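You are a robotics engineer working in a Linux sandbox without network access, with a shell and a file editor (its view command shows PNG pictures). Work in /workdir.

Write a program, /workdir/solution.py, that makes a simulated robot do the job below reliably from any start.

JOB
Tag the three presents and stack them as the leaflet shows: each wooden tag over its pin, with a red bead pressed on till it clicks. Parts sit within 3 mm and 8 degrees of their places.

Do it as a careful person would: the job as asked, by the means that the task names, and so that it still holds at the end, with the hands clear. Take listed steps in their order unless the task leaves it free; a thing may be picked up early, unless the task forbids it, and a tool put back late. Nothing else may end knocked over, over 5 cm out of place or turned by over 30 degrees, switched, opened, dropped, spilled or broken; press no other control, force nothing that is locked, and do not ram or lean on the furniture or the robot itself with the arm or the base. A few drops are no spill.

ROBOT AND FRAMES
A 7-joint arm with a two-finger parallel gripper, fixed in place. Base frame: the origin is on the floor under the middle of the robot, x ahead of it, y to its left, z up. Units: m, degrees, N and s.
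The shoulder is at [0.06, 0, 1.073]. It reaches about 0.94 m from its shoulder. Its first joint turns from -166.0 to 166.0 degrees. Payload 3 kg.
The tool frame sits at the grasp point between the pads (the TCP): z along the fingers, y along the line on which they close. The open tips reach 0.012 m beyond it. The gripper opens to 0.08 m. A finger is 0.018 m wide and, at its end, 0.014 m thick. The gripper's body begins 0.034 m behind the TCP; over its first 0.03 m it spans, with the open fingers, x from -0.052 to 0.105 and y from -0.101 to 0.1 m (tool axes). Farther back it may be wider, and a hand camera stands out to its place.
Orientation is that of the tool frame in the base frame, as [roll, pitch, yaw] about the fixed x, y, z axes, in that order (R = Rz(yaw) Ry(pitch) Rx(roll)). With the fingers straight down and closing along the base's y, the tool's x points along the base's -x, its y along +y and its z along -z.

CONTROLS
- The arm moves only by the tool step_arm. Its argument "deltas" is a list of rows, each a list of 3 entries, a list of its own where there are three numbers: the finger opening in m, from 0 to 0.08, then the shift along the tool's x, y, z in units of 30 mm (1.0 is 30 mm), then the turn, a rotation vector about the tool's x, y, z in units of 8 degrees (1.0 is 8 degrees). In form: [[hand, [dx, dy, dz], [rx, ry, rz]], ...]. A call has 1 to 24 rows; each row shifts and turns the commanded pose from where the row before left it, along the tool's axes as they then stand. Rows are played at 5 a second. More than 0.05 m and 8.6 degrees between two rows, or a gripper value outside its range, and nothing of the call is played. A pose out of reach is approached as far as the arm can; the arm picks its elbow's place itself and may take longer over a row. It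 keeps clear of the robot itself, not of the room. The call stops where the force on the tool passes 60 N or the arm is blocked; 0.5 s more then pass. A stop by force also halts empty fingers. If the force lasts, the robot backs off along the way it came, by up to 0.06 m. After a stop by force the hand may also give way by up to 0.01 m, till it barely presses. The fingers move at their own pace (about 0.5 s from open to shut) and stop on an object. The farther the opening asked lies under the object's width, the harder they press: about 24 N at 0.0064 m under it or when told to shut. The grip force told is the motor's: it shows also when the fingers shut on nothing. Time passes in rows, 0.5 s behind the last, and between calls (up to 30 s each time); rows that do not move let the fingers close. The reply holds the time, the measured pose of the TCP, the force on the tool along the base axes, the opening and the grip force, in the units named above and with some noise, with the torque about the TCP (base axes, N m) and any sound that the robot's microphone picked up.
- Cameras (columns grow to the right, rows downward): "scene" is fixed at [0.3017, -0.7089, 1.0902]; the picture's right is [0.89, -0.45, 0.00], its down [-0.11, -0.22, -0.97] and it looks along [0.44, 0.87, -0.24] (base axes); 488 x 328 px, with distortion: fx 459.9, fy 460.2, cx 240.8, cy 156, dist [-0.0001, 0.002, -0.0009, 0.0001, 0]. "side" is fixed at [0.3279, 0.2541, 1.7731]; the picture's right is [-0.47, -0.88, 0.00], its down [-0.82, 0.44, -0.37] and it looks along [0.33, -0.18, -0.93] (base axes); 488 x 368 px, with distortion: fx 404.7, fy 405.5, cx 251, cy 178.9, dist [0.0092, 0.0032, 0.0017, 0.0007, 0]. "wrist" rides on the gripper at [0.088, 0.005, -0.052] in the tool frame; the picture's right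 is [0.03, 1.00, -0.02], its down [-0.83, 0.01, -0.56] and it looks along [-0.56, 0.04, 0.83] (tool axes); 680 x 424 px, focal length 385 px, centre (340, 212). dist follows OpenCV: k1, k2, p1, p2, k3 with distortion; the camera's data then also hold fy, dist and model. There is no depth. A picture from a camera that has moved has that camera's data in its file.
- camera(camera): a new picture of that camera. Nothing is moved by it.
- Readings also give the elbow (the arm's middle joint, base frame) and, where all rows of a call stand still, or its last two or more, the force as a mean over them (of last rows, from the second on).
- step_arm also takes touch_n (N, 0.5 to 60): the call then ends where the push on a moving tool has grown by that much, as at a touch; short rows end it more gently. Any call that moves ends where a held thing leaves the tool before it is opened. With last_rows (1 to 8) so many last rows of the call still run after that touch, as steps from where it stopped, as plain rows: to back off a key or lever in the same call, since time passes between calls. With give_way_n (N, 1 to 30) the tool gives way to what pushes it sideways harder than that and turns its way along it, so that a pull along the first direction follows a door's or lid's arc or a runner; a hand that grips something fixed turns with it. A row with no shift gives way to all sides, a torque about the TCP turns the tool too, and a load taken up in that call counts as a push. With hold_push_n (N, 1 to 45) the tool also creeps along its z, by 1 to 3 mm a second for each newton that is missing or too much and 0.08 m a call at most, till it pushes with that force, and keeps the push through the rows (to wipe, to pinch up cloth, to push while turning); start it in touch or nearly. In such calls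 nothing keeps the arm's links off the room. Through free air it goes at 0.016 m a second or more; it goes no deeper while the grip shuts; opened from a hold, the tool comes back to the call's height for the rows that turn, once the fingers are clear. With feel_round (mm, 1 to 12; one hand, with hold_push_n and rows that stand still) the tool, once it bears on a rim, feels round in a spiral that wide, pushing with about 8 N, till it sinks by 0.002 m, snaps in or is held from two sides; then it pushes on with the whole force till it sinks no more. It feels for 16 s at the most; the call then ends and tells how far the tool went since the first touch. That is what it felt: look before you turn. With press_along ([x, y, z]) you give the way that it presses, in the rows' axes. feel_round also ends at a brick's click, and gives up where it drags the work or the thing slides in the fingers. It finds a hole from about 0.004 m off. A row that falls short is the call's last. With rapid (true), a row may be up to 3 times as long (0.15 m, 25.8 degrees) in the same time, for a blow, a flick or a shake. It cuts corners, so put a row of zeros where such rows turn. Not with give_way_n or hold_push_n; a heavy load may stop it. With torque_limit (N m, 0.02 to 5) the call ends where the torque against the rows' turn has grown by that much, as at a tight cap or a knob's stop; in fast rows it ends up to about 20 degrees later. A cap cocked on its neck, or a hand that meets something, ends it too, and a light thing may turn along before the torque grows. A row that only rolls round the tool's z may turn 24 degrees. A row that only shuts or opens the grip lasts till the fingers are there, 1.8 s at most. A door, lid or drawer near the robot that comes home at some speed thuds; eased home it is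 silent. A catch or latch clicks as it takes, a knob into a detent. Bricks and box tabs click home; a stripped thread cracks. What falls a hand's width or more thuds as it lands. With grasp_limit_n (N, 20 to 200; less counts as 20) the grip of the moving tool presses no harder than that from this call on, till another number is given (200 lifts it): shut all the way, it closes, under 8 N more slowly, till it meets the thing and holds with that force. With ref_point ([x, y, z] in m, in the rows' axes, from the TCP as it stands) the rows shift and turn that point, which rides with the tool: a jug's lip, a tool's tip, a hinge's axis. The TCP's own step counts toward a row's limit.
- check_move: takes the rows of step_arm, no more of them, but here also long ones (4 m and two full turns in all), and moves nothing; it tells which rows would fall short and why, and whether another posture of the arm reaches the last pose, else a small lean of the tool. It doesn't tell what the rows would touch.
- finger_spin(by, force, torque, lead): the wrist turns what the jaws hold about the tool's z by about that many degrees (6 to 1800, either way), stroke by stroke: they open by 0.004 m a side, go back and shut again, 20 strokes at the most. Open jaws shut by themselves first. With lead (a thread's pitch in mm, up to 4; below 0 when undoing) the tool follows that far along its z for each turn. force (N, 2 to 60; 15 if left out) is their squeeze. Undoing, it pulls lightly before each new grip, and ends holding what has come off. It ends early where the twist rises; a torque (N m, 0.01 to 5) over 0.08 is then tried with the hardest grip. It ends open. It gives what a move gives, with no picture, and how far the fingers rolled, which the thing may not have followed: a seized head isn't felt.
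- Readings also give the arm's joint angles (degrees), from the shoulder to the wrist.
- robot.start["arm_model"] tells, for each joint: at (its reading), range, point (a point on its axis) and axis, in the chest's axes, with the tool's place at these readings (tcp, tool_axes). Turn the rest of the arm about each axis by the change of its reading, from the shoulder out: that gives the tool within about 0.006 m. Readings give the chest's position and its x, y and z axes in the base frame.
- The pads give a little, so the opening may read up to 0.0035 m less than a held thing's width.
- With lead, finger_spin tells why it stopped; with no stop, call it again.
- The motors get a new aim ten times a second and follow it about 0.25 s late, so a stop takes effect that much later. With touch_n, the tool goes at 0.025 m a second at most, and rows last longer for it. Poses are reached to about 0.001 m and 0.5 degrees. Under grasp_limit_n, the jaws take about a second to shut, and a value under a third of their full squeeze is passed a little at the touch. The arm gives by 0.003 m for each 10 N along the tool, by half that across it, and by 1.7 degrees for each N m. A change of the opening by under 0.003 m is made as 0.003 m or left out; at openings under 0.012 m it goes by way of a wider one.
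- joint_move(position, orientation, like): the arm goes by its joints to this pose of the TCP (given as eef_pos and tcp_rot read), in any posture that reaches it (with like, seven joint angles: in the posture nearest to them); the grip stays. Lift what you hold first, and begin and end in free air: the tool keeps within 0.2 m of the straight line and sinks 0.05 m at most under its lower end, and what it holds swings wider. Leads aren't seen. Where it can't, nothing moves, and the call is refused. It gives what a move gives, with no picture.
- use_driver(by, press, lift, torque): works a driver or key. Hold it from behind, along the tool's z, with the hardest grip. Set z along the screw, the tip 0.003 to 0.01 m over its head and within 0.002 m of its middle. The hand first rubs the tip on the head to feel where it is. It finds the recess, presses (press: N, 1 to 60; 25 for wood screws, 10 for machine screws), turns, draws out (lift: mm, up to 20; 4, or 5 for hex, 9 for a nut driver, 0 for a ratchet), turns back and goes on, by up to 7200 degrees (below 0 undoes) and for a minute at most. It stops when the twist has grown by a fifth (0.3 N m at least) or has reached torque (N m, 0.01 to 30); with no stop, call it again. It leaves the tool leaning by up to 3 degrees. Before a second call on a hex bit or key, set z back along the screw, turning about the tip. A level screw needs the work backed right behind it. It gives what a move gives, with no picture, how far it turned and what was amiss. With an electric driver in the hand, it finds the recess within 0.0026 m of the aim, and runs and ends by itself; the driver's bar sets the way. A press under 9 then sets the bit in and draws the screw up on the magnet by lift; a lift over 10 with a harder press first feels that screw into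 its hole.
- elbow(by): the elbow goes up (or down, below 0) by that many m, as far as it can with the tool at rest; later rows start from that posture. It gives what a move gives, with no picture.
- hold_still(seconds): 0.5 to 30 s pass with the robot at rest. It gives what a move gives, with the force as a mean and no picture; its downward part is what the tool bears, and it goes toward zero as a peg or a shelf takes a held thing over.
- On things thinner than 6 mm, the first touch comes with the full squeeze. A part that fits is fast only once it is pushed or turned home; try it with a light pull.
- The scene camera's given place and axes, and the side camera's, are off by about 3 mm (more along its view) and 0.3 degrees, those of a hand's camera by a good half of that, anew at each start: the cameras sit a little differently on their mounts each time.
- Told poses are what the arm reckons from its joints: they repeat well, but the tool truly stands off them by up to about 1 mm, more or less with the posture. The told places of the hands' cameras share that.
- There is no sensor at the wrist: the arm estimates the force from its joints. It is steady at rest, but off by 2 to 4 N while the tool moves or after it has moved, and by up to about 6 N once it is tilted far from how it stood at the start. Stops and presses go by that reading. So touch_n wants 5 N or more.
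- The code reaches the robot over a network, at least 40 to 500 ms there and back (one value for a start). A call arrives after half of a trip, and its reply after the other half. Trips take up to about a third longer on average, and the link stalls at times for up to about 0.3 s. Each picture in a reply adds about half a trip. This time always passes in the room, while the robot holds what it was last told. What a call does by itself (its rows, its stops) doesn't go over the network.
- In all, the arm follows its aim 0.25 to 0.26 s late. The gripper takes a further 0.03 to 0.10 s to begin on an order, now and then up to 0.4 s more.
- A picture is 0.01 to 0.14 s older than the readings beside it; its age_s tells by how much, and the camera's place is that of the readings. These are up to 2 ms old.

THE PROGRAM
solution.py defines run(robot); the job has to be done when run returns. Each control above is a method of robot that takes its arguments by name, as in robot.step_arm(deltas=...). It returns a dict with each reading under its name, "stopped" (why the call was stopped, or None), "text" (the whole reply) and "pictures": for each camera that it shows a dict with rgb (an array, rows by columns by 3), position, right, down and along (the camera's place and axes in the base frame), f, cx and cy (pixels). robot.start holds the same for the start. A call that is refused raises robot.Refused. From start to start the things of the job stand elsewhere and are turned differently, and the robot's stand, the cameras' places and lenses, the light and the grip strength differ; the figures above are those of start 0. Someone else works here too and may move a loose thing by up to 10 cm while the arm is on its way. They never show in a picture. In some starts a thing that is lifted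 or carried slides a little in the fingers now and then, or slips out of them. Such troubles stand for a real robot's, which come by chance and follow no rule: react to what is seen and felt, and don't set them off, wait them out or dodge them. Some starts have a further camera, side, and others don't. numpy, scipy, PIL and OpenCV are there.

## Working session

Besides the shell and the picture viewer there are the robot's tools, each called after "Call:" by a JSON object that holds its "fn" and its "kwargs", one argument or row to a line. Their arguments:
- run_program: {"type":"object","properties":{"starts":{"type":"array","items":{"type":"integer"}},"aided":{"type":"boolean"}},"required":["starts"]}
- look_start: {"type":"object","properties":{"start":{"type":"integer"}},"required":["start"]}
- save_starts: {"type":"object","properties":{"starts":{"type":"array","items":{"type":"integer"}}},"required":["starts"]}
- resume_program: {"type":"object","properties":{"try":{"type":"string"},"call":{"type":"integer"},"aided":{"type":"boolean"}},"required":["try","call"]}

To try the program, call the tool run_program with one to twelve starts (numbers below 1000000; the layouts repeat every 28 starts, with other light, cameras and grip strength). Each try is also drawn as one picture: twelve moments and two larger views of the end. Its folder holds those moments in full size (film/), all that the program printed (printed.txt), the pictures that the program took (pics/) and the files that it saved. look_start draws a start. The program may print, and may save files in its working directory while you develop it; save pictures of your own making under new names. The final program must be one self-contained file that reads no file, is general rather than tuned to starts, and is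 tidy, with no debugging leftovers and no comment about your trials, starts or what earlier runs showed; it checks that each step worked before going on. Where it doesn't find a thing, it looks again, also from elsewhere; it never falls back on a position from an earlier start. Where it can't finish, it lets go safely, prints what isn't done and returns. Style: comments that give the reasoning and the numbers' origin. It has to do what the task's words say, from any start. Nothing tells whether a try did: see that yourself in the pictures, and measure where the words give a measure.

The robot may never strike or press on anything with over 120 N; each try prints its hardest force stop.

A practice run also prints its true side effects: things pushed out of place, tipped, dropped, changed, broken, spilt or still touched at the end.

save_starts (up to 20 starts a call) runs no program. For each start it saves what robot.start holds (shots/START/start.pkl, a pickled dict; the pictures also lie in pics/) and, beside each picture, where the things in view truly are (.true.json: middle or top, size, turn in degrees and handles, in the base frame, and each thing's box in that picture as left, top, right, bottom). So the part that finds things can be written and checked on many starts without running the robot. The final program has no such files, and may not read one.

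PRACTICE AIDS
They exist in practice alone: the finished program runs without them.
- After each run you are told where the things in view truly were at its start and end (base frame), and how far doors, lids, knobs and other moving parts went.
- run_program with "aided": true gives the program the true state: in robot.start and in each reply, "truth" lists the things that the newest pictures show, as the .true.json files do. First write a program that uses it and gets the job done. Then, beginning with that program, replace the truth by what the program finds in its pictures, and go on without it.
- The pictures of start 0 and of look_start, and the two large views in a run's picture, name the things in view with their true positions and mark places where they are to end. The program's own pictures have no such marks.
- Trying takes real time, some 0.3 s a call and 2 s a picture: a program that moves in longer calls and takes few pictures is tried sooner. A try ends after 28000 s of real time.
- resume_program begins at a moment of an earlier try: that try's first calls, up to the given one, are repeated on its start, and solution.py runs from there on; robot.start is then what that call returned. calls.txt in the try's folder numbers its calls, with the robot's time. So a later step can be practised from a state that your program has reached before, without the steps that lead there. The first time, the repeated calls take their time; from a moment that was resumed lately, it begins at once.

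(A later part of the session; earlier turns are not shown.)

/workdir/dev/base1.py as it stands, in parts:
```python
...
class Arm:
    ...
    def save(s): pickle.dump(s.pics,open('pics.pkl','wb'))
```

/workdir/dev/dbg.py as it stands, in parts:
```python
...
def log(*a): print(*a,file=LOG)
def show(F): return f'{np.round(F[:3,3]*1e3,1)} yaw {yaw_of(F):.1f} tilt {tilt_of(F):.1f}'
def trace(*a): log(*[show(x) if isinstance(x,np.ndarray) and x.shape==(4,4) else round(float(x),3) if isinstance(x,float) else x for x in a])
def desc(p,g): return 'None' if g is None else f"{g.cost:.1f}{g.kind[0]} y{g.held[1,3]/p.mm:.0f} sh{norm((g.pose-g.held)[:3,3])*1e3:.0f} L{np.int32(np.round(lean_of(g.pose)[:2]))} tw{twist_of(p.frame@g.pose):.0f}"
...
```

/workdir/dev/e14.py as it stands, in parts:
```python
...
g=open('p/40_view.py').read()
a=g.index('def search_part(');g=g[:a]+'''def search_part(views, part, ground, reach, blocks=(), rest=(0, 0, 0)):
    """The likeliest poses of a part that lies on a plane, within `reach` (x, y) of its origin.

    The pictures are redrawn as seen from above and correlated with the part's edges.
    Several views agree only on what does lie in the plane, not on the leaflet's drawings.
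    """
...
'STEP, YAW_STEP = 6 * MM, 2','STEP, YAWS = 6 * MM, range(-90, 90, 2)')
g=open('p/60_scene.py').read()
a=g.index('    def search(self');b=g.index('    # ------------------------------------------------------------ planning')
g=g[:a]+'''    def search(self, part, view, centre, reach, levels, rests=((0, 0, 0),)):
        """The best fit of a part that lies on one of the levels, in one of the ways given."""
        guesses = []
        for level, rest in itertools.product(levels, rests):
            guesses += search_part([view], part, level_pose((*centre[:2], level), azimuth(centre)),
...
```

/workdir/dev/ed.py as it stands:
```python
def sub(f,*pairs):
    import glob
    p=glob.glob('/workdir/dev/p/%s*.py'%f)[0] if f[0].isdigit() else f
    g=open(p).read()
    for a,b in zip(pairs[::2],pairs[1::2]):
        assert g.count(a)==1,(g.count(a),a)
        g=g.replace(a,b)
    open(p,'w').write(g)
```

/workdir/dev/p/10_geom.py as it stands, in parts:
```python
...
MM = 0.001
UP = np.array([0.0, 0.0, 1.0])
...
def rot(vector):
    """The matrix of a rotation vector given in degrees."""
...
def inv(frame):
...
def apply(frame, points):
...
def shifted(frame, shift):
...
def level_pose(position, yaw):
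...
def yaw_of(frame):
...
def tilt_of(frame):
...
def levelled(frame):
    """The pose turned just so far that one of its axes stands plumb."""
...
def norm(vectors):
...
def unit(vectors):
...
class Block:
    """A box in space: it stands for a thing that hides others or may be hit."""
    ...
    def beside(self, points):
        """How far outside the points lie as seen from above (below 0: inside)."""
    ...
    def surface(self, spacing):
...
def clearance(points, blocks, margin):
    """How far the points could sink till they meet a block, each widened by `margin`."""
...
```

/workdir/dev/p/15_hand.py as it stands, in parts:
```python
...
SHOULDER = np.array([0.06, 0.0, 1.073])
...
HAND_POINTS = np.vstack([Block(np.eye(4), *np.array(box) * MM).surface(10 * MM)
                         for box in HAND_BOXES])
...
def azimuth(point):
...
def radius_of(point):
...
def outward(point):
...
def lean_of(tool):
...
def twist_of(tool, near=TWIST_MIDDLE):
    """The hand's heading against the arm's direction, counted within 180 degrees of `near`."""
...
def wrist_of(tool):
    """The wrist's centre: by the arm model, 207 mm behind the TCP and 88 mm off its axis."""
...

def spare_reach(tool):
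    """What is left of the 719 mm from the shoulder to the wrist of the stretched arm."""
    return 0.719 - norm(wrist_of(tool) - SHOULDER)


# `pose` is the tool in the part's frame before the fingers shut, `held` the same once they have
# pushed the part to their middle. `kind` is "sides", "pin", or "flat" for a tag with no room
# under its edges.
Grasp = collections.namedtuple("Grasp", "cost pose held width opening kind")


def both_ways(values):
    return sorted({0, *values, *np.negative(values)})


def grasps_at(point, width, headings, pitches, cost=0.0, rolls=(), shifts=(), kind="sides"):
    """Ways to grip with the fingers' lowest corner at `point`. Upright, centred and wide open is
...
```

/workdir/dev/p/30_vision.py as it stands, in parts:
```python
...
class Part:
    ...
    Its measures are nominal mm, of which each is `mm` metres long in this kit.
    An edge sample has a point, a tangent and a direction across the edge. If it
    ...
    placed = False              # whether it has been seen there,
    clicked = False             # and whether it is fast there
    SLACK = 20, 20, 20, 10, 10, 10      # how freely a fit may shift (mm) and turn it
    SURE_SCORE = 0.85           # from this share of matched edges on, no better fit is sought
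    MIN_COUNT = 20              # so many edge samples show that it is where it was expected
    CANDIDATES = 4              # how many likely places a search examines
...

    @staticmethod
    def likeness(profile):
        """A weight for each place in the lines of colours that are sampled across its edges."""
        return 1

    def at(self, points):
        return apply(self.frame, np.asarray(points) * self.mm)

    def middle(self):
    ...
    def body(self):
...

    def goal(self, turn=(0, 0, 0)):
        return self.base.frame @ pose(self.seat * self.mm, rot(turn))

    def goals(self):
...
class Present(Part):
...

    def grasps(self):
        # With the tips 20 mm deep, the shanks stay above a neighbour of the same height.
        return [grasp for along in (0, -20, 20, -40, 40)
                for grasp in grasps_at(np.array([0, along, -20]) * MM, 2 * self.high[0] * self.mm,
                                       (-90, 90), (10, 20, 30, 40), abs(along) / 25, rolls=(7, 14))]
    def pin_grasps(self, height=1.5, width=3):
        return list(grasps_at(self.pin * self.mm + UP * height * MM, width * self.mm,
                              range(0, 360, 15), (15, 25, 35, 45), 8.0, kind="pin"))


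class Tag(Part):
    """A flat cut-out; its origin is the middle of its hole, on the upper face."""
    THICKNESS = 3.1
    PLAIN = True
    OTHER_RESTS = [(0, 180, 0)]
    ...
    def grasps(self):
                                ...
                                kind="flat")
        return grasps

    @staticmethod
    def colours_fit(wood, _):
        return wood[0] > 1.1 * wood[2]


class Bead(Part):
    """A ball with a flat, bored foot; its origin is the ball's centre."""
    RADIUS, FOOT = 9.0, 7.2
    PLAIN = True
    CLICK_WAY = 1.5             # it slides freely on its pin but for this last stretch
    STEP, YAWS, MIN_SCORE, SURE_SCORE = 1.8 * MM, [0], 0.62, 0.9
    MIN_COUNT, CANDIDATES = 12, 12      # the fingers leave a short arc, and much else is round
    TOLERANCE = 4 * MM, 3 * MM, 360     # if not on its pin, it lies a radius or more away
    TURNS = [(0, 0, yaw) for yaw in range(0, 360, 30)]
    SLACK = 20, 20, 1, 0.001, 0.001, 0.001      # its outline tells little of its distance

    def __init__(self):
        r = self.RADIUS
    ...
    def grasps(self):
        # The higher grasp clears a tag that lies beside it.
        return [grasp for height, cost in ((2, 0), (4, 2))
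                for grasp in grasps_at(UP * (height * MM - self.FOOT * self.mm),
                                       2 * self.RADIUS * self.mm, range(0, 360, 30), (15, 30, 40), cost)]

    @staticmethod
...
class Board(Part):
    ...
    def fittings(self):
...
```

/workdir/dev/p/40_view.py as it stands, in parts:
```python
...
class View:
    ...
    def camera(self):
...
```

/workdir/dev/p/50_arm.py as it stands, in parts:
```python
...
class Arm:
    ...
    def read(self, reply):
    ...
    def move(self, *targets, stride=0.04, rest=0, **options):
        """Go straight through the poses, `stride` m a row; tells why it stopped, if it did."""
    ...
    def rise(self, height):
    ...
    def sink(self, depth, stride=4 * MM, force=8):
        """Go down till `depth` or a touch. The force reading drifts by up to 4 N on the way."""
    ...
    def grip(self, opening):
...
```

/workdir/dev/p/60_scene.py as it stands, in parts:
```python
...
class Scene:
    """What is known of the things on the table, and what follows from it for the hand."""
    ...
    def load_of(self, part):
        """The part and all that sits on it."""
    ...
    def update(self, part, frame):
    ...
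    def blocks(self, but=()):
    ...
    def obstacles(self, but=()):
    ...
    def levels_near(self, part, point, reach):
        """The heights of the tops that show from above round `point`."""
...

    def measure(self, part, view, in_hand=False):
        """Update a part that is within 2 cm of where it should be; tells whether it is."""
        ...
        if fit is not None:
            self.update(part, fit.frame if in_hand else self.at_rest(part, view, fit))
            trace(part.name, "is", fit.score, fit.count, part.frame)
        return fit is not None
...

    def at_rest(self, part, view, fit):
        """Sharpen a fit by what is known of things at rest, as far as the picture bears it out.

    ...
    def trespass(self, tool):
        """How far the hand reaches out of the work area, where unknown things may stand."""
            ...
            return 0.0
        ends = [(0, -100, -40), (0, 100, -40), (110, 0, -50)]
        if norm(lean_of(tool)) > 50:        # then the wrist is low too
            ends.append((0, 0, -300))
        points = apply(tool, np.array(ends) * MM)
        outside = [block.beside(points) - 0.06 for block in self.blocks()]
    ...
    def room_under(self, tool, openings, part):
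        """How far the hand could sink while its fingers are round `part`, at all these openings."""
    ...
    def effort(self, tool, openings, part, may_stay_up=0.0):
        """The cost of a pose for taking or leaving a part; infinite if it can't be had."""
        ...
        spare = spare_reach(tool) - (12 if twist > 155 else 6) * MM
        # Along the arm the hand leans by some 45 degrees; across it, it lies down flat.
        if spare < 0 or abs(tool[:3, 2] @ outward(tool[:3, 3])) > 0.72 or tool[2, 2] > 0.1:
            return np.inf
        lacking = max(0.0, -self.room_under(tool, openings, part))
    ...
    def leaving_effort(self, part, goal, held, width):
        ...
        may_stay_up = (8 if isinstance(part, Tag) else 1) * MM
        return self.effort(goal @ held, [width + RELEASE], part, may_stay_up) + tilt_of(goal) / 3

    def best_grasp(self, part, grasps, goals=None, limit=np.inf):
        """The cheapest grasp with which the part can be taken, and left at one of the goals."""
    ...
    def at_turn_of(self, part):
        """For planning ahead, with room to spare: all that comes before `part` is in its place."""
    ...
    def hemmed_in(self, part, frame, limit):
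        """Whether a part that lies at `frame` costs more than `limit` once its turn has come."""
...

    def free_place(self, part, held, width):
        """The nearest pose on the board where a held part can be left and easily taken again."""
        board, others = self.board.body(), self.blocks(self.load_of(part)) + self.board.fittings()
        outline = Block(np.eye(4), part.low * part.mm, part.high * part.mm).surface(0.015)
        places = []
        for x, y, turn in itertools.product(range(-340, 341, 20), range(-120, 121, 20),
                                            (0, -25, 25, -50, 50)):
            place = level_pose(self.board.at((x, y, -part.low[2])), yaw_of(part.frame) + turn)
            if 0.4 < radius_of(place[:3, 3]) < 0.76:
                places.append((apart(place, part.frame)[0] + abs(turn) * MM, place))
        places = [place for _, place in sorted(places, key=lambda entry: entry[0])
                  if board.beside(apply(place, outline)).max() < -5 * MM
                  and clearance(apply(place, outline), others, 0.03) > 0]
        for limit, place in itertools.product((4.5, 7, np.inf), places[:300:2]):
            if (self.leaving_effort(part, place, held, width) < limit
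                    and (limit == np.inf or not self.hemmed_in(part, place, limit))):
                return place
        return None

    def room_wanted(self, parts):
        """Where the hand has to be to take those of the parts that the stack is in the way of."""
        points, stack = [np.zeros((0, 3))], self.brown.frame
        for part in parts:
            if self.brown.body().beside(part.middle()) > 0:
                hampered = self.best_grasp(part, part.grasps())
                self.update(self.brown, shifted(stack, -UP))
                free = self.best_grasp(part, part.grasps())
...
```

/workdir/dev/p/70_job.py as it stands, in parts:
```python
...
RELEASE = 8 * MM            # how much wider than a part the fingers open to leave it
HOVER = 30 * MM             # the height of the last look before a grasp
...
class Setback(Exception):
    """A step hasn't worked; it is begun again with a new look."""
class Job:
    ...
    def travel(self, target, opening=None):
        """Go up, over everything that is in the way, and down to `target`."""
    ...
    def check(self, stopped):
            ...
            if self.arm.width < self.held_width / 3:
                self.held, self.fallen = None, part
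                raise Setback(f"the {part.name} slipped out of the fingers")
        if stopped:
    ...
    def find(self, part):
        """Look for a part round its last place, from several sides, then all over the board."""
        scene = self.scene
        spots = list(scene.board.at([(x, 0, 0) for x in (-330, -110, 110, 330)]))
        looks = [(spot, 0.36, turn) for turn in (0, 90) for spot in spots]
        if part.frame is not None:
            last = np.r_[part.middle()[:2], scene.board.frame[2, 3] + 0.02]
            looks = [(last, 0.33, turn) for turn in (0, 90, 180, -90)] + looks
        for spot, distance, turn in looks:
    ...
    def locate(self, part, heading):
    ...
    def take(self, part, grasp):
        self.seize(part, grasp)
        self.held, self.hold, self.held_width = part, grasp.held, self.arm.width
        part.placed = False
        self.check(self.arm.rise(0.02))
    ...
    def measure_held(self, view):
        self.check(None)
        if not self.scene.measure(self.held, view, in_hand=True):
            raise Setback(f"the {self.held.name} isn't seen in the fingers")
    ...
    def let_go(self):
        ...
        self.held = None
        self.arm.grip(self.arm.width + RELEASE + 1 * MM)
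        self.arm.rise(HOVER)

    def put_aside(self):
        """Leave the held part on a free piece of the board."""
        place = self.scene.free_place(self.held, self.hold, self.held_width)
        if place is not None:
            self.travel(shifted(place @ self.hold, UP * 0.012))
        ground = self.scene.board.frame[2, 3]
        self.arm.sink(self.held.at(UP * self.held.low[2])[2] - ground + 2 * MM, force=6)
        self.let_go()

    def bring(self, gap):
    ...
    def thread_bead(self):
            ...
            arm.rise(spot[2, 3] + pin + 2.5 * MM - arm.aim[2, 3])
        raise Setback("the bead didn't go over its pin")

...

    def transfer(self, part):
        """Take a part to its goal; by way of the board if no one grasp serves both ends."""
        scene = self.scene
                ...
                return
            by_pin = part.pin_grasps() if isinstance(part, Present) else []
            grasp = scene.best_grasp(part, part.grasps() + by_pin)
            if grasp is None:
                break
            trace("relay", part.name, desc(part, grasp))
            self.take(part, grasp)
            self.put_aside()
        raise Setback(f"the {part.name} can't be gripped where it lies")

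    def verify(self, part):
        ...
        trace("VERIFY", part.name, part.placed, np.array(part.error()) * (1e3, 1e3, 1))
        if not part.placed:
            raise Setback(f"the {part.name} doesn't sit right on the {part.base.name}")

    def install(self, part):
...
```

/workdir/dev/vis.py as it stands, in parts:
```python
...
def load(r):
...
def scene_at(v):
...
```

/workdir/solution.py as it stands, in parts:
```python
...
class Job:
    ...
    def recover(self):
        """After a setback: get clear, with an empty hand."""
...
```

View /workdir/v/a.png

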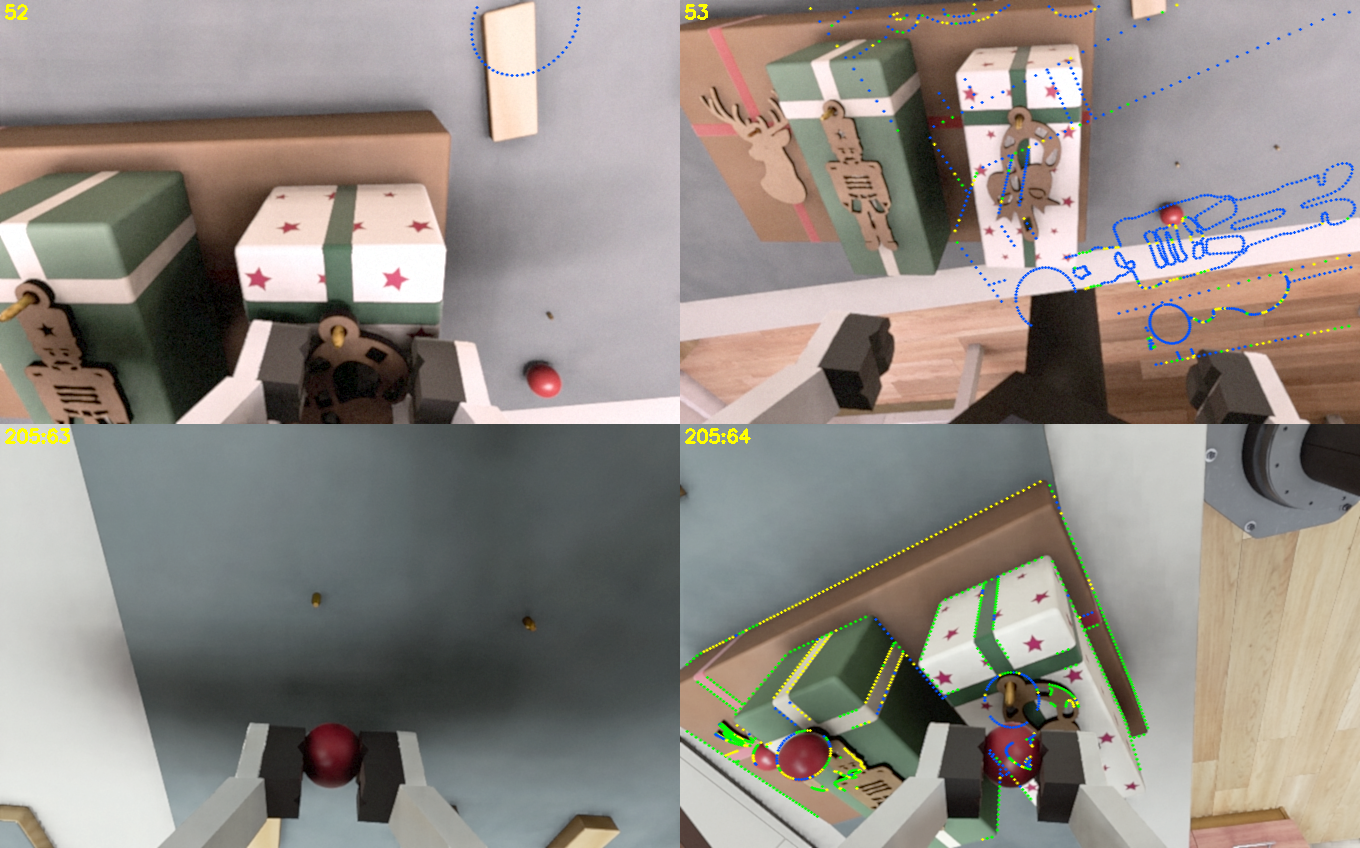

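```bash
cd /workdir/dev && python3 hc.py 017 018 019 021; cat vis.py | head -60
```

```text
017 [(22, array([ 1.05, -0.66]), array([1.52, 3.94]), array([ 6.48, 18.  ])), (22, array([0.6 , 0.08]), array([0.44, 0.46]), array([2.2, 1.1]))] [21  0  0  0  0  0  0  1]
018 [(15, array([ 0.38, -0.12]), array([0.17, 0.68]), array([0.64, 1.2 ])), (15, array([ 0.46, -0.  ]), array([0.27, 0.38]), array([1.03, 0.7 ]))] [15]
019 [(36, array([0.63, 0.18]), array([0.38, 0.67]), array([1.92, 2.2 ])), (36, array([0.63, 0.03]), array([0.76, 0.36]), array([4.25, 1.  ]))] [34  0  1  0  0  0  1]
021 [(34, array([ 1.26, -0.6 ]), array([0.81, 0.66]), array([3.35, 1.9 ])), (34, array([ 0.69, -0.11]), array([0.53, 0.51]), array([2.3, 1.3]))] [24  1  8  1]
import glob as _g,time,os
for _f in sorted(_g.glob('/workdir/dev/p/*.py')): exec(compile(open(_f).read(),_f,'exec'))
from util import *
np.set_printoptions(suppress=True,precision=2,linewidth=200)
def show(F): return f'{np.round(F[:3,3]*1e3,1)} yaw {yaw_of(F):.1f} tilt {tilt_of(F):.1f}'
QUIET=[0]
def trace(*a):
    if not QUIET[0]: print(*[show(x) if isinstance(x,np.ndarray) and x.shape==(4,4) else round(float(x),3) if isinstance(x,float) else x for x in a])
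def load(r):
    P=pickle.load(open(f'/workdir/runs/{r}/pics.pkl','rb'));o=Optics();V=[]
    fs=sorted(_g.glob(f'/workdir/runs/{r}/pics/*wrist.png'))[-len(P):]
    for k,p in enumerate(P):
        if 'rgb' not in p['pic']: p['pic']['rgb']=cv2.imdecode(p['png'],1) if p['png'] is not None else cv2.imread(fs[k])[...,::-1].copy()
        v=View(p['pic'],pose(p['p'],p['R']),p['w'],o);v.name=p['name'];v.truth=p['truth'];v.rec=p;V.append(v)
    return o,V
def scene_at(v):
    S=Scene();p=v.rec;v.optics.correction=p['corr'];S.board.frame=p['board'];S.board.mm=p['mm']
    for part,(f,pl) in zip(S.parts,p['state']): part.frame=f;part.placed=pl;part.mm=p['mm']
    return S
def overlay(v,shape,frame,blocks=(),k=2,im=None):
    if im is None: im=cv2.resize(np.uint8(255*(v.rgb/255)**.7),None,fx=k,fy=k,interpolation=cv2.INTER_CUBIC)
    pts,pull,off,found,_=match_edges(v,shape,frame,2,blocks)
    for u,o,f in zip(v.project(pts),off,found):
        cv2.circle(im,tuple(np.int32(np.round(((u+.5)*k-.5)*16))),14,(0,255,0) if f and abs(o)<.7 else (255,255,0) if f and abs(o)<1.5 else (0,80,255),-1,cv2.LINE_AA,4)
    return im
def true_frame(part,t,s):
    if isinstance(part,Present): return level_pose([*t['centre'][:2],t['centre'][2]+.0165*s],t['yaw'])
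    return level_pose(t['centre'],t['yaw'])@pose(-(part.low+part.high)/2*s*MM)
```

```bash
cd /workdir/runs/021_start210 && ls film | head -20; python3 -c "
from PIL import Image
im=Image.open('film.png');print(im.size);im.thumbnail((1200,1200));im.save('/workdir/v/a.png')"
```

```text
00_0s.png
01_19s.png
02_45s.png
03_72s.png
04_89s.png
05_114s.png
06_140s.png
07_178s.png
08_212s.png
09_250s.png
10_310s.png
11_361s.png
(1280, 1000)
```

View /workdir/v/a.png

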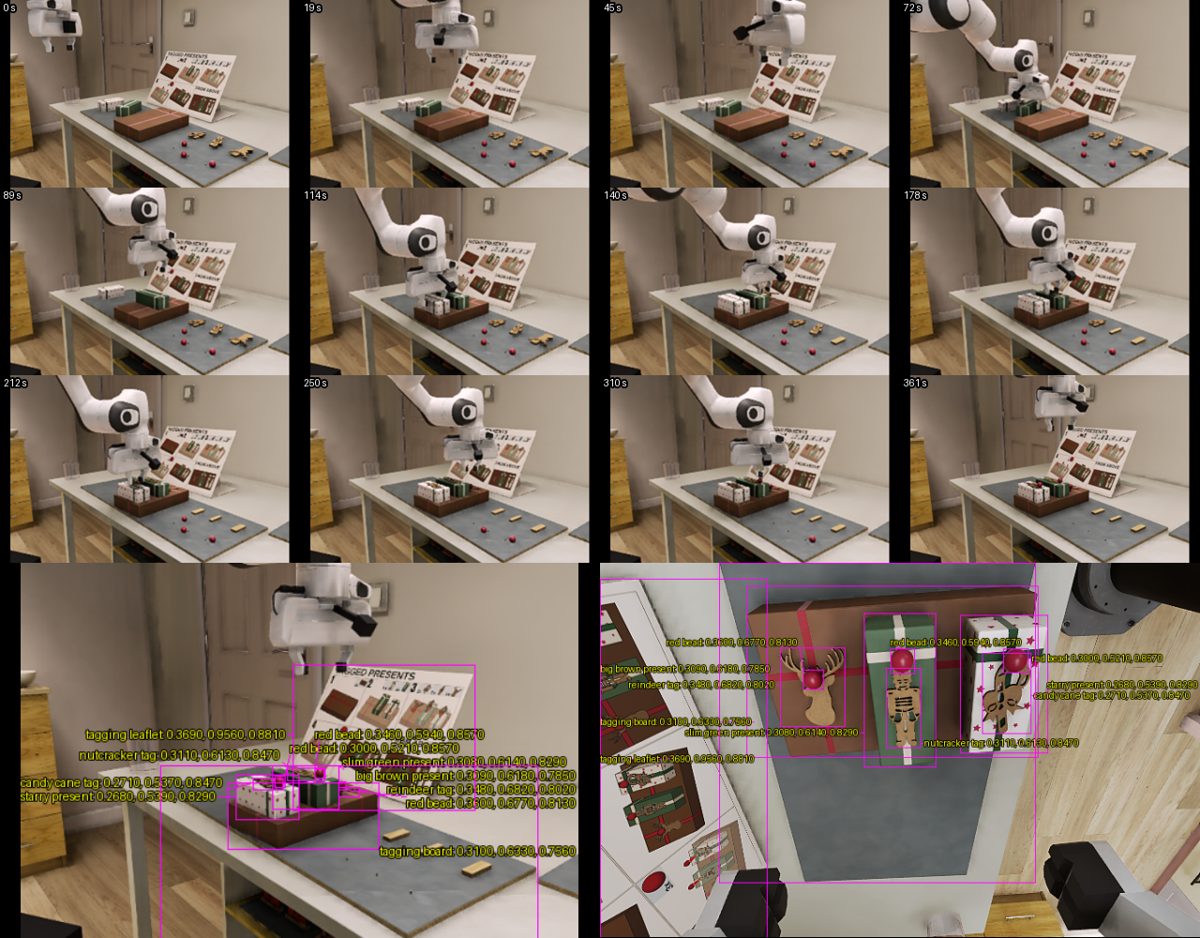

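```bash
cd /workdir/dev && cat > e16.py <<'EOF'
from ed import sub
sub('15','''def spare_reach(tool):
    """What is left of the 719 mm from the shoulder to the wrist of the stretched arm."""
    return 0.719 - norm(wrist_of(tool) - SHOULDER)
''','''def spare_reach(tool):
    """What is left of the 719 mm from the shoulder to the wrist of the stretched arm."""
    return 0.719 - norm(wrist_of(tool) - SHOULDER)


def lies_low(tool):
    """Whether the hand leans by over 50 degrees, so that the wrist comes down to the table."""
    return tool[2, 2] > -0.63


def can_lean(tool):
    """A low hand has to point to the arm's left, where the forearm's bulge comes uppermost."""
    left = np.cross(UP, outward(tool[:3, 3]))
    return not lies_low(tool) or (tool[:3, 2] @ left > 0.75 and tool[2, 2] < 0.05)
''')
sub('30','''    clicked = False             # and whether it is fast there
''','''    clicked = False             # and whether it is fast there
    tumbled = False             # whether it may lie any way up, for all that pictures show
    ROLL = 0                    # how far to either side it is rolled when it is put down
''','''    def goal(self, turn=(0, 0, 0)):
''','''    def relay_grasps(self):
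        """The grasps with which it can at least be laid elsewhere."""
        return self.grasps()

    def set_down(self, held):
        """The least tilt, over an edge of its foot, at which a hand that has it clears the ground."""
        corners = Block(np.eye(4), self.low * self.mm, self.high * self.mm).surface(1)
        for lean in range(0, 95, 5):
            turn = rot(-unit(lean_of(held)) * lean)
            edge = min(corners, key=lambda corner: turn[2] @ corner)
            tilt = pose(edge, turn) @ pose(-edge)
            tool = tilt @ held
            if apply(tool, HAND_POINTS)[:, 2].min() > edge[2] + 3 * MM and tool[2, 2] < 0.05:
                break
        return tilt

    def goal(self, turn=(0, 0, 0)):
''','''8.0, kind="pin"))

''','''8.0, kind="pin"))

    def relay_grasps(self):
        # At 45 degrees to the pin, the hand also gets at a present that lies on its side.
        return self.grasps() + self.pin_grasps()

''','''        return grasps

    @staticmethod
    def colours_fit(wood, _):''','''        return grasps

    def relay_grasps(self):
        # A tag that lies on its face is taken by one end and stood on the other, past the
        # upright, so that it falls on its back.
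        grasps, face_down = [], tilt_of(self.frame) > 90
        for point, width in self.handles:
            handle = pose((point + UP * self.THICKNESS * face_down) * self.mm,
                          rot((0, 180 * face_down, 0)))
            for grasp in grasps_at(UP * 0.6 * MM, width * self.mm, (-90, 90), (10, 15, 20), 3,
                                   shifts=(4,), kind="flat"):
                lean = tilt_of(self.set_down(handle @ grasp.held))
                if lean < 83:
                    grasps.append(grasp._replace(cost=grasp.cost + lean / 8, held=handle @ grasp.held,
                                                 pose=handle @ grasp.pose))
        return grasps

    @staticmethod
    def colours_fit(wood, _):''','''    CLICK_WAY = 1.5 ''','''    ROLL = 32 * MM              # a little over half its girth
    CLICK_WAY = 1.5 ''','''for height, cost in ((2, 0), (4, 2))''','''for height, cost in ((2, 0), (4, 2), (5.5, 4))''',
'''range(0, 360, 30), (15, 30, 40), cost)]
''','''range(0, 360, 15), (15, 30, 40), cost)]
''')
sub('60','''            self.update(part, fit.frame if in_hand else self.at_rest(part, view, fit))
''','''            self.update(part, (self.in_hand if held else self.at_rest)(part, view, fit))
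''','in_hand=False','held=False','''    def at_rest(self, part, view, fit):
''','''    @staticmethod
    def in_hand(part, view, fit):
        """A bead's outline tells its direction; its distance is better known from the grasp."""
        ray = unit(fit.frame[:3, 3] - view.camera[:3, 3]) * isinstance(part, Bead)
        return shifted(fit.frame, ray * ((part.frame - fit.frame)[:3, 3] @ ray))

    def at_rest(self, part, view, fit):
''','''        ends = [(0, -100, -40), (0, 100, -40), (110, 0, -50)]
        if norm(lean_of(tool)) > 50:        # then the wrist is low too
            ends.append((0, 0, -300))
''','''        ends = [(0, -100, -40), (0, 100, -40), (110, 0, -50)] + [(0, 0, -270)] * int(lies_low(tool))
''','''        # Along the arm the hand leans by some 45 degrees; across it, it lies down flat.
        if spare < 0 or abs(tool[:3, 2] @ outward(tool[:3, 3])) > 0.72 or tool[2, 2] > 0.1:
''','''        if spare < 0 or not can_lean(tool):
''','''        return self.effort(goal @ held, [width + RELEASE], part, may_stay_up) + tilt_of(goal) / 3
''','''        return self.effort(goal @ held, [width + RELEASE], part, may_stay_up) + tilt_of(goal) / 3
''')
s=open('p/60_scene.py').read()
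a=s.index('    def free_place(');b=s.index('    def room_wanted(')
s=s[:a]+'''    def free_place(self, part, held, width):
        """The nearest pose on the board where a held part can be left and easily taken again."""
        board, others = self.board.body(), self.blocks(self.load_of(part)) + self.board.fittings()
        outline = Block(np.eye(4), part.low * part.mm, part.high * part.mm).surface(0.015)
        ends = [pose(np.cross(held[:3, 1], UP) * way) for way in {-part.ROLL, 0, part.ROLL}]
        outline = np.vstack([apply(end, outline) for end in ends])
        places = []
        for x, y, turn in itertools.product(range(-330, 331, 30), range(-120, 121, 20),
                                            range(-175, 176, 25)):
            place = level_pose(self.board.at((x, y, -part.low[2])), yaw_of(part.frame) + turn)
            points = apply(place, outline)
            if (0.4 < radius_of(place[:3, 3]) < 0.76 and can_lean(place @ held)
                    and board.beside(points).max() < -5 * MM):
                gap = min(block.beside(points).min() for block in others)
                # Should it slip out when it is taken again, it had better land on bare board.
                cost = norm((place - part.frame)[:3, 3]) + abs(turn) * MM + max(0, 0.08 - gap)
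                if gap > 0.03:
                    places.append((cost + 10 * self.trespass(place @ held), place))
        places = [place for _, place in sorted(places, key=lambda entry: entry[0])]
        for limit, place in itertools.product((4.5, 7, np.inf), places[:100] + places[100::12]):
            if (all(self.leaving_effort(part, place @ end, held, width) < limit for end in ends)
                    and (limit == np.inf or not self.hemmed_in(part, place, limit))):
                return place
        return None

'''+s[b:]
open('p/60_scene.py','w').write(s)
sub('70','in_hand=True','held=True','''        self.held, self.hold, self.held_width = part, grasp.held, self.arm.width
''','''        missed = (inv(part.frame @ grasp.pose) @ self.arm.tool)[:3, 3] * (1, 0, 1)
        self.held, self.hold, self.held_width = part, grasp.held @ pose(missed), self.arm.width
''','''        place = self.scene.free_place(self.held, self.hold, self.held_width)
        if place is not None:
            self.travel(shifted(place @ self.hold, UP * 0.012))
        ground = self.scene.board.frame[2, 3]
        self.arm.sink(self.held.at(UP * self.held.low[2])[2] - ground + 2 * MM, force=6)
        self.let_go()
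''','''        arm, part = self.arm, self.held
        held = part.set_down(self.hold) @ self.hold
        place = self.scene.free_place(part, held, self.held_width)
        if place is None:
            raise Setback(f"there is no room on the board for the {part.name}")
        target = place @ held
        tread = np.cross(target[:3, 1], UP) * part.ROLL
        trace("note aside", part.name, tilt_of(part.set_down(self.hold)), lean_of(target), twist_of(target))
        self.travel(shifted(target, UP * 0.012 - tread))
        arm.sink(0.014, force=6)
        if part.tumbled:
            arm.move(shifted(arm.aim, 2 * tread), stride=3 * MM, hold_push_n=6)
        self.let_go()
''','''        self.arm.grip(self.arm.width + RELEASE + 1 * MM)
        self.arm.rise(HOVER)
''','''        self.arm.grip(self.arm.width + RELEASE + 1 * MM)
        if lies_low(self.arm.tool):     # what tips over then follows the palm down
            self.arm.move(self.arm.aim @ pose(-UP * HOVER), stride=0.01, touch_n=10)
        self.arm.rise(HOVER)
''','''                self.held, self.fallen = None, part
''','''                self.held, self.fallen, part.tumbled = None, part, isinstance(part, Bead)
''','''        scene = self.scene
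        for _ in range(3):
            grasp = scene.best_grasp(part, part.grasps(), part.goals())
''','''        scene = self.scene
        if part.tumbled:
            self.stand_up(part)
        for _ in range(3):
            grasp = scene.best_grasp(part, part.grasps(), part.goals())
''','''            by_pin = part.pin_grasps() if isinstance(part, Present) else []
            grasp = scene.best_grasp(part, part.grasps() + by_pin)
            if grasp is None:
                break
            trace("relay", part.name, desc(part, grasp))
            self.take(part, grasp)
            self.put_aside()
        raise Setback(f"the {part.name} can't be gripped where it lies")
''','''            self.relay(part, part.relay_grasps())
        raise Setback(f"the {part.name} can't be gripped so that it goes in place")
''','''    def transfer(self, part):
''','''    def relay(self, part, grasps):
        grasp = self.scene.best_grasp(part, grasps)
        if grasp is None:
            raise Setback(f"the {part.name} can't be gripped where it lies")
        trace("relay", part.name, desc(part, grasp), "tilt", tilt_of(part.frame))
        self.take(part, grasp)
        self.put_aside()

    def stand_up(self, bead):
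        """Set a bead on its foot. Between the pads it turns like a wheel, and rolled over the board
        it stops on its flat if that lies near the tread. So it is rolled in several directions."""
        for angle in (0, 90, 45, 135):
            self.locate(bead, azimuth(bead.middle()) + twist_of(self.arm.tool))
            tread = rot(UP * angle)[0] @ bead.frame[:3, :3]
            self.relay(bead, [grasp._replace(cost=grasp.cost + 6 * abs(grasp.pose[:3, 1] @ tread))
                              for grasp in bead.grasps(4)])
        bead.tumbled = False

    def transfer(self, part):
''','''        if not part.placed:
            raise Setback(f"the {part.name} doesn't sit''','''        if not part.placed:
            part.tumbled = isinstance(part, Bead)
            raise Setback(f"the {part.name} doesn't sit''','''        raise Setback("the bead didn't go over its pin")''','''        bead.tumbled = True
        raise Setback("the bead didn't go over its pin")''')
sub('30','''    def grasps(self):
        # The higher grasp clears a tag that lies beside it.
        return [grasp for height, cost in ((2, 0), (4, 2), (5.5, 4))
''','''    def grasps(self, lowest=2):
        # With the tips higher over its foot, the hand clears what lies beside it.
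        return [grasp for height in sorted({lowest, 4, 5.5})
''','''(15, 30, 40), cost)]''','''(15, 30, 40),
                                       height - lowest)]''')
EOF
python3 e16.py && sed -n '/def let_go/,/def put_aside/p' p/70_job.py
```

```text
    def let_go(self):
        self.check(None)
        self.held = None
        self.arm.grip(self.arm.width + RELEASE + 1 * MM)
        if lies_low(self.arm.tool):     # what tips over then follows the palm down
            self.arm.move(self.arm.aim @ pose(-UP * HOVER), stride=0.01, touch_n=10)
        self.arm.rise(HOVER)

    def put_aside(self):
```

```bash
cd /workdir/dev && cat > e17.py <<'EOF'
from ed import sub
sub('70','''        if part.tumbled:
            self.stand_up(part)
        for _ in range(3):
            grasp = scene.best_grasp(part, part.grasps(), part.goals())
''','''        for _ in range(4):
            grasp = scene.best_grasp(part, part.grasps(), part.goals())
''','''            if grasp:
                self.take(part, grasp)
                {Present: self.set_present, Tag: self.thread_tag, Bead: self.thread_bead}[type(part)]()
                return
            self.relay(part, part.relay_grasps())
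''','''            if part.tumbled:
                self.stand_up(part)
            elif grasp is None:
                self.relay(part, part.relay_grasps())
            else:
                self.take(part, grasp)
                put_on = {Present: self.set_present, Tag: self.thread_tag, Bead: self.thread_bead}
                return put_on[type(part)]()
''','''            tread = rot(UP * angle)[0] @ bead.frame[:3, :3]
''','''            tread = rot(UP * angle)[0]
''','''        if not part.placed:
            part.tumbled = isinstance(part, Bead)
''','''        part.tumbled = isinstance(part, Bead) and not part.placed
        if not part.placed:
''')
EOF
python3 e17.py && cat > hset.py <<'EOF'

print=log
_persist=Job.persist
LAST=[]
def _p(s,step,tries):
    def guarded():
        try: step()
        except Setback as e:
            LAST.append(str(e))
            if len(LAST)>2 and len(set(LAST[-3:]))==1: log('note STUCK',e);s.recover();return
            raise
    return _persist(s,guarded,tries+10)
Job.persist=_p
EOF
cat > mkd.sh <<'EOF'
#!/bin/sh
cd /workdir/dev; cat p/*.py dbg.py drop.py hset.py > ../solution.py; echo "$1" >> ../solution.py; python3 -m py_compile ../solution.py
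EOF
chmod +x mkd.sh; ./mkd.sh "WHICH=range(1,8);SHARE=(0,.9);SEED=1;KEEP=True"; cat > t1.py <<'EOF'
from vis import *
o,V=load('021_start210');v=V[25];S=scene_at(v)
t=S.tags[2];print([p.placed for p in S.parts])
t.frame=level_pose(S.board.at((250,-20,0)),30)@pose(rotation=rot((0,180,0)))
t0=time.time();G=t.relay_grasps();g=S.best_grasp(t,G);print(len(G),g.cost,lean_of(t.frame@g.pose),tilt_of(t.set_down(g.held)),time.time()-t0)
h=t.set_down(g.held)@g.held;p=S.free_place(t,h,g.width);print(show(inv(S.board.frame)@p),lean_of(p@h),twist_of(p@h),S.trespass(p@h),time.time()-t0)
for t in (S.beads[0],S.presents[2]):
  if t is S.presents[2]: t.placed=False;t.frame=level_pose(S.board.at((-250,-20,27)),30)@pose(rotation=rot((0,90,0)))
  t0=time.time();print(S.best_grasp(t,t.grasps(),t.goals()) is None,time.time()-t0);G=t.relay_grasps();g=S.best_grasp(t,G);print(len(G),g.cost,lean_of(t.frame@g.pose),tilt_of(t.set_down(g.held)),time.time()-t0)
  h=t.set_down(g.held)@g.held;p=S.free_place(t,h,g.width);print(show(inv(S.board.frame)@p),lean_of(p@h),twist_of(p@h),S.trespass(p@h),time.time()-t0)
EOF
python3 t1.py; df -h /workdir | tail -1
```

```text
[False, True, True, False, False, False, False, False, False]
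/dev/vda        252G  4.6G   77G   6% /Traceback (most recent call last):
  File "/workdir/dev/t1.py", line 5, in <module>
    t0=time.time();G=t.relay_grasps();g=S.best_grasp(t,G);print(len(G),g.cost,lean_of(t.frame@g.pose),tilt_of(t.set_down(g.held)),time.time()-t0)
                                                                       ^^^^^^
AttributeError: 'NoneType' object has no attribute 'cost'
```

```bash
cd /workdir/dev && sed -i 's/(250,-20,0)),30)/(-280,-20,3.1)),30)/' t1.py && python3 t1.py; cat > t2.py <<'EOF'
from vis import *
S=Scene()
for t in S.tags:
    t.frame=pose(rotation=rot((0,180,0)))
    print(t.name,sorted({(round(g.cost,1),round(g.held[1,3]*1e3),round(lean_of(g.held)[0]),round(tilt_of(t.set_down(g.held)))) for g in t.relay_grasps()})[:6])
EOF
python3 t2.py
```

```text
[False, True, True, False, False, False, False, False, False]
reindeer tag [(np.float64(13.4), -44, 160, 70), (np.float64(13.4), -39, 160, 70), (np.float64(13.6), -44, 165, 75), (np.float64(13.6), -39, 165, 75), (np.float64(13.6), -35, 165, 75), (np.float64(13.8), -44, 170, 80)]
nutcracker tag [(np.float64(13.4), -12, -160, 70), (np.float64(13.6), -12, -165, 75), (np.float64(13.8), -12, -170, 80), (np.float64(14.1), -12, -160, 70), (np.float64(14.3), -12, -165, 75), (np.float64(14.4), -12, -160, 70)]
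candy cane tag [(np.float64(14.0), -12, -160, 75), (np.float64(14.2), -12, -165, 80), (np.float64(14.7), -14, -160, 80), (np.float64(14.7), -12, -160, 75), (np.float64(14.9), -12, -165, 80), (np.float64(15.0), -12, -160, 75)]Traceback (most recent call last):
  File "/workdir/dev/t1.py", line 5, in <module>
    t0=time.time();G=t.relay_grasps();g=S.best_grasp(t,G);print(len(G),g.cost,lean_of(t.frame@g.pose),tilt_of(t.set_down(g.held)),time.time()-t0)
                                                                       ^^^^^^
AttributeError: 'NoneType' object has no attribute 'cost'
```

```bash
cd /workdir/dev && cat > t3.py <<'EOF'
from vis import *
o,V=load('021_start210');v=V[25];S=scene_at(v)
t=S.tags[2];print(show(inv(S.board.frame)@S.brown.frame))
for flip in (0,180):
 for y in (100,40,-20,-100):
  row=''
  for x in range(-320,321,40):
    n=0
    for yaw in range(0,360,45):
        t.frame=level_pose(S.board.at((x,y,3.1*(not flip))),yaw)@pose(rotation=rot((0,flip,0)))
        if x==-320 and yaw==0: G=t.relay_grasps()
        n+=S.best_grasp(t,G) is not None
    row+=f'{n} '
  print(flip,y,row)
EOF
python3 t3.py
```

```text
[  7.5 -10.3  44.8] yaw -85.7 tilt 0.0
0 100 0 1 2 5 3 3 1 0 0 0 0 3 4 3 2 3 4 
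0 40 5 6 8 8 7 4 1 0 0 0 0 3 2 3 1 3 3 
0 -20 8 8 8 8 8 3 0 0 0 0 0 2 3 6 7 8 6 
0 -100 8 8 8 8 8 4 1 0 0 0 0 1 5 6 4 6 5 
180 100 0 0 0 0 0 0 0 0 0 0 0 0 0 0 0 0 0 
180 40 0 0 0 0 0 0 0 0 0 0 0 0 0 0 0 0 0 
180 -20 0 0 0 0 0 0 0 0 0 0 0 0 0 0 0 0 0 
180 -100 0 0 0 0 0 0 0 0 0 0 0 0 0 0 0 0 0 
```

```bash
cd /workdir/dev && cat > e18.py <<'EOF'
from ed import sub
sub('60','''               for each in self.load_of(part) for block in each.blocks()]
''','''               for each in self.load_of(part) for block in each.blocks() if isinstance(part, Present)]
''','''    def room_wanted(self, parts):
''','''    def best_slide(self, tag):
        """Where to press on a tag, and the shortest free way to where it can be gripped."""
        outline, middle, frame = tag.body().surface(0.01), tag.middle(), tag.frame
        walls = [block for block in self.obstacles([tag]) if block.top > middle[2] + 2 * MM]
        grasps, touches = tag.relay_grasps(), tag.touches()
        for distance, direction in itertools.product((0.02, 0.04, 0.06, 0.09, 0.12), range(0, 360, 20)):
            way = rot(UP * direction) @ (distance, 0, 0)
            levels = self.levels_near(tag, middle + way, 0.015)
            if (levels.min() < max(middle[2] - 0.03, self.board.frame[2, 3] - MM) or any(
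                    (wall.beside(outline + way * share) < np.minimum(wall.beside(outline), 0) - MM).any()
                    for wall in walls for share in (0.25, 0.5, 0.75, 1))):
                continue
            with self.at_turn_of(tag):
                tag.frame = shifted(levelled(frame), way)
                tag.frame[2, 3] += levels.max() + Tag.THICKNESS * tag.mm / 2 - tag.middle()[2]
                free = self.best_grasp(tag, grasps, limit=min(grasp.cost for grasp in grasps) + 3)
            touch = free and self.best_grasp(tag, touches, [shifted(frame, way)])
            if touch:
                return frame @ touch.pose, way
        return None

    def room_wanted(self, parts):
''')
sub('30','''        return grasps

    @staticmethod
    def colours_fit(wood, _):''','''        return grasps

    def touches(self):
        """Ways to put the shut fingertips on it, best on its middle."""
        local, middle = inv(self.frame), (self.low + self.high) / 2
        return [touch._replace(pose=local @ touch.pose, held=local @ touch.pose, opening=0.0)
                for along in (0, -12, 12, -24, 24)
                for touch in grasps_at(self.at(middle + (0, along, 0)) + UP * 2 * MM, 0.0,
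                                       range(0, 360, 20), (20, 40), abs(along) / 12)]

    @staticmethod
    def colours_fit(wood, _):''')
sub('70','''        grasp = self.scene.best_grasp(part, grasps)
        if grasp is None:
            raise Setback(f"the {part.name} can't be gripped where it lies")
        trace("relay", part.name, desc(part, grasp), "tilt", tilt_of(part.frame))
        self.take(part, grasp)
        self.put_aside()
''','''        """Get a part out into the open."""
        grasp = self.scene.best_grasp(part, grasps)
        trace("relay", part.name, desc(part, grasp), "tilt", tilt_of(part.frame))
        if grasp:
            self.take(part, grasp)
            return self.put_aside()
        plan = isinstance(part, Tag) and self.scene.best_slide(part)
        if not plan:
            raise Setback(f"the {part.name} can't be gripped where it lies")
        self.slide(part, *plan)

    def slide(self, tag, touch, way):
        """Draw a tag along under the shut fingertips, which grip it better than the ground does."""
        arm = self.arm
        trace("note slide", way * 1e3, lean_of(touch))
        self.travel(shifted(touch, UP * 0.015), 0.0)
        arm.sink(0.03, force=5)
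        start = arm.tool
        arm.move(shifted(start, way), stride=4 * MM, hold_push_n=5)
        tag.frame = shifted(tag.frame, (arm.tool - start)[:3, 3])
        arm.aim = arm.tool
        arm.rise(HOVER)
''','''stride=3 * MM, hold_push_n=6)
''','''stride=3 * MM, hold_push_n=6)
            arm.aim = arm.tool
''')
EOF
python3 e18.py; python3 t1.py; sed -i 's/n+=S.best_grasp(t,G) is not None/n+=S.best_grasp(t,G) is not None or (clearance(t.body().surface(.01)+UP*.002,S.obstacles([t]),0)<0) or S.best_slide(t) is not None/; s/range(0,360,45)/range(0,360,90)/; s/range(-320,321,40)/[-320,*range(80,321,40)]/' t3.py; time python3 t3.py
```

```text
[False, True, True, False, False, False, False, False, False]
20 15.907052529223046 [-8.66 -5.    0.  ] 80.0 0.16177868843078613
[-294.9  -39.3    3. ] yaw -92.8 tilt 0.0 [51.62 73.72 -0.  ] -129.80612282968934 0.0 0.9035120010375977
False 4.060047149658203
1008 0.008493031161358005 [ 0. -0.  0.] 0.0 4.18030047416687
[-177.    19.7    7.1] yaw 80.7 tilt 0.0 [ 0. -0.  0.] 11.781859969654477 0.0 5.29345965385437
True 0.11074423789978027
[  7.5 -10.3  44.8] yaw -85.7 tilt 0.0
0 100 3 4 3 4 4 4 4 4 
0 40 4 4 4 4 4 4 4 4 
0 -20 4 4 4 4 4 4 4 4 
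0 -100 4 4 4 4 4 4 4 4 
180 100 3 4 2 3 4 4 4 4 
180 40 4 4 3 4 4 4 4 4 
180 -20 4 4 3 4 4 4 4 4 
180 -100 4 4 3 3 4 4 4 4 Traceback (most recent call last):
  File "/workdir/dev/t1.py", line 9, in <module>
    t0=time.time();print(S.best_grasp(t,t.grasps(),t.goals()) is None,time.time()-t0);G=t.relay_grasps();g=S.best_grasp(t,G);print(len(G),g.cost,lean_of(t.frame@g.pose),tilt_of(t.set_down(g.held)),time.time()-t0)
                                                                                                                                          ^^^^^^
AttributeError: 'NoneType' object has no attribute 'cost'

real	2m52.393s
user	2m52.486s
sys	0m0.052s
```

```bash
cd /workdir/dev && cat > t4.py <<'EOF'
from vis import *
o,V=load('021_start210');v=V[25];S=scene_at(v)
t=S.presents[2];t.placed=False
for yaw in range(0,360,45):
  t.frame=level_pose(S.board.at((-250,-20,27)),yaw)@pose(rotation=rot((0,90,0)))
  own=[Block(inv(t.frame)@b.frame,-b.half,b.half) for b in t.blocks()]
  for g in t.pin_grasps():
    T=t.frame@g.pose
    if norm(lean_of(T))<46: print(yaw,lean_of(T),'camup' if T[2,0]>0 else 'camdn',round(clearance(apply(g.pose,HAND_POINTS),own,.005)*1e3,1),round(spare_reach(T),3),round(S.room_under(T,[g.opening],t)*1e3,1),round(S.effort(T,[g.opening],t),1)) if g.opening>.02 and (T[2,0]>0 or yaw==0) else 0
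EOF
python3 t4.py
```

```text
0 [ 0. 45. -0.] camup 37.3 -0.01 11.7 inf
0 [-0. 45.  0.] camdn 37.3 -0.01 -21.8 inf
45 [-31.82  31.82   0.  ] camup 37.3 -0.108 11.7 inf
90 [-45.   0.   0.] camup 37.3 -0.131 11.7 inf
135 [-31.82 -31.82   0.  ] camup 37.3 -0.057 11.7 inf
180 [ -0. -45.   0.] camup 37.3 0.072 11.7 0.1
225 [ 31.82 -31.82   0.  ] camup 37.3 0.163 11.7 0.2
270 [45. -0.  0.] camup 37.3 0.157 -2.8 inf
315 [31.82 31.82 -0.  ] camup 37.3 0.101 -0.8 inf
```

```bash
cd /workdir/dev && cat > e19.py <<'EOF'
from ed import sub
sub('30','''    def pin_grasps(self, height=1.5, width=3):
''','''    def pin_grasps(self, height=1.5, width=3, pitches=(15, 25, 35, 45)):
''','''(15, 25, 35, 45), 8.0, kind="pin"''','''pitches, 8.0, kind="pin"''','''        # At 45 degrees to the pin, the hand also gets at a present that lies on its side.
        return self.grasps() + self.pin_grasps()
''','''        # From square across its pin, the hand also rights a present that lies on its side.
        across = self.pin_grasps(3, pitches=(60, 75, 90)) if tilt_of(self.frame) > 45 else []
        return self.grasps() + self.pin_grasps() + across
''','''            if apply(tool, HAND_POINTS)[:, 2].min() > edge[2] + 3 * MM and tool[2, 2] < 0.05:
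                break
''','''            clear = apply(tool, HAND_POINTS)[:, 2].min() > edge[2] + 3 * MM and tool[2, 2] < 0.05
            if clear and (lean >= 25 or not lies_low(tool)):    # from 25 degrees all falls upright
                break
''')
EOF
python3 e19.py; python3 t1.py; ./mkd.sh "WHICH=range(1,8);SHARE=(0,.9);SEED=1;KEEP=True"
```

```text
[False, True, True, False, False, False, False, False, False]
20 15.907052529223046 [-8.66 -5.    0.  ] 80.0 0.16144776344299316
[-294.9  -39.3    3. ] yaw -92.8 tilt 0.0 [51.62 73.72 -0.  ] -129.80612282968934 0.0 0.8992955684661865
False 4.013882875442505
1008 0.008493031161358005 [ 0. -0.  0.] 0.0 4.134199857711792
[-177.    19.7    7.1] yaw 80.7 tilt 0.0 [ 0. -0.  0.] 11.781859969654477 0.0 5.229434967041016
True 0.11368417739868164
1308 14.446748379689026 [ 5.1  20.46 -0.  ] 25.000000000000004 0.2800626754760742
[-177.    19.7   44.2] yaw 62.2 tilt 0.0 [ 35.36 -35.36   0.  ] 142.8631415652353 0.0 0.8661742210388184
```

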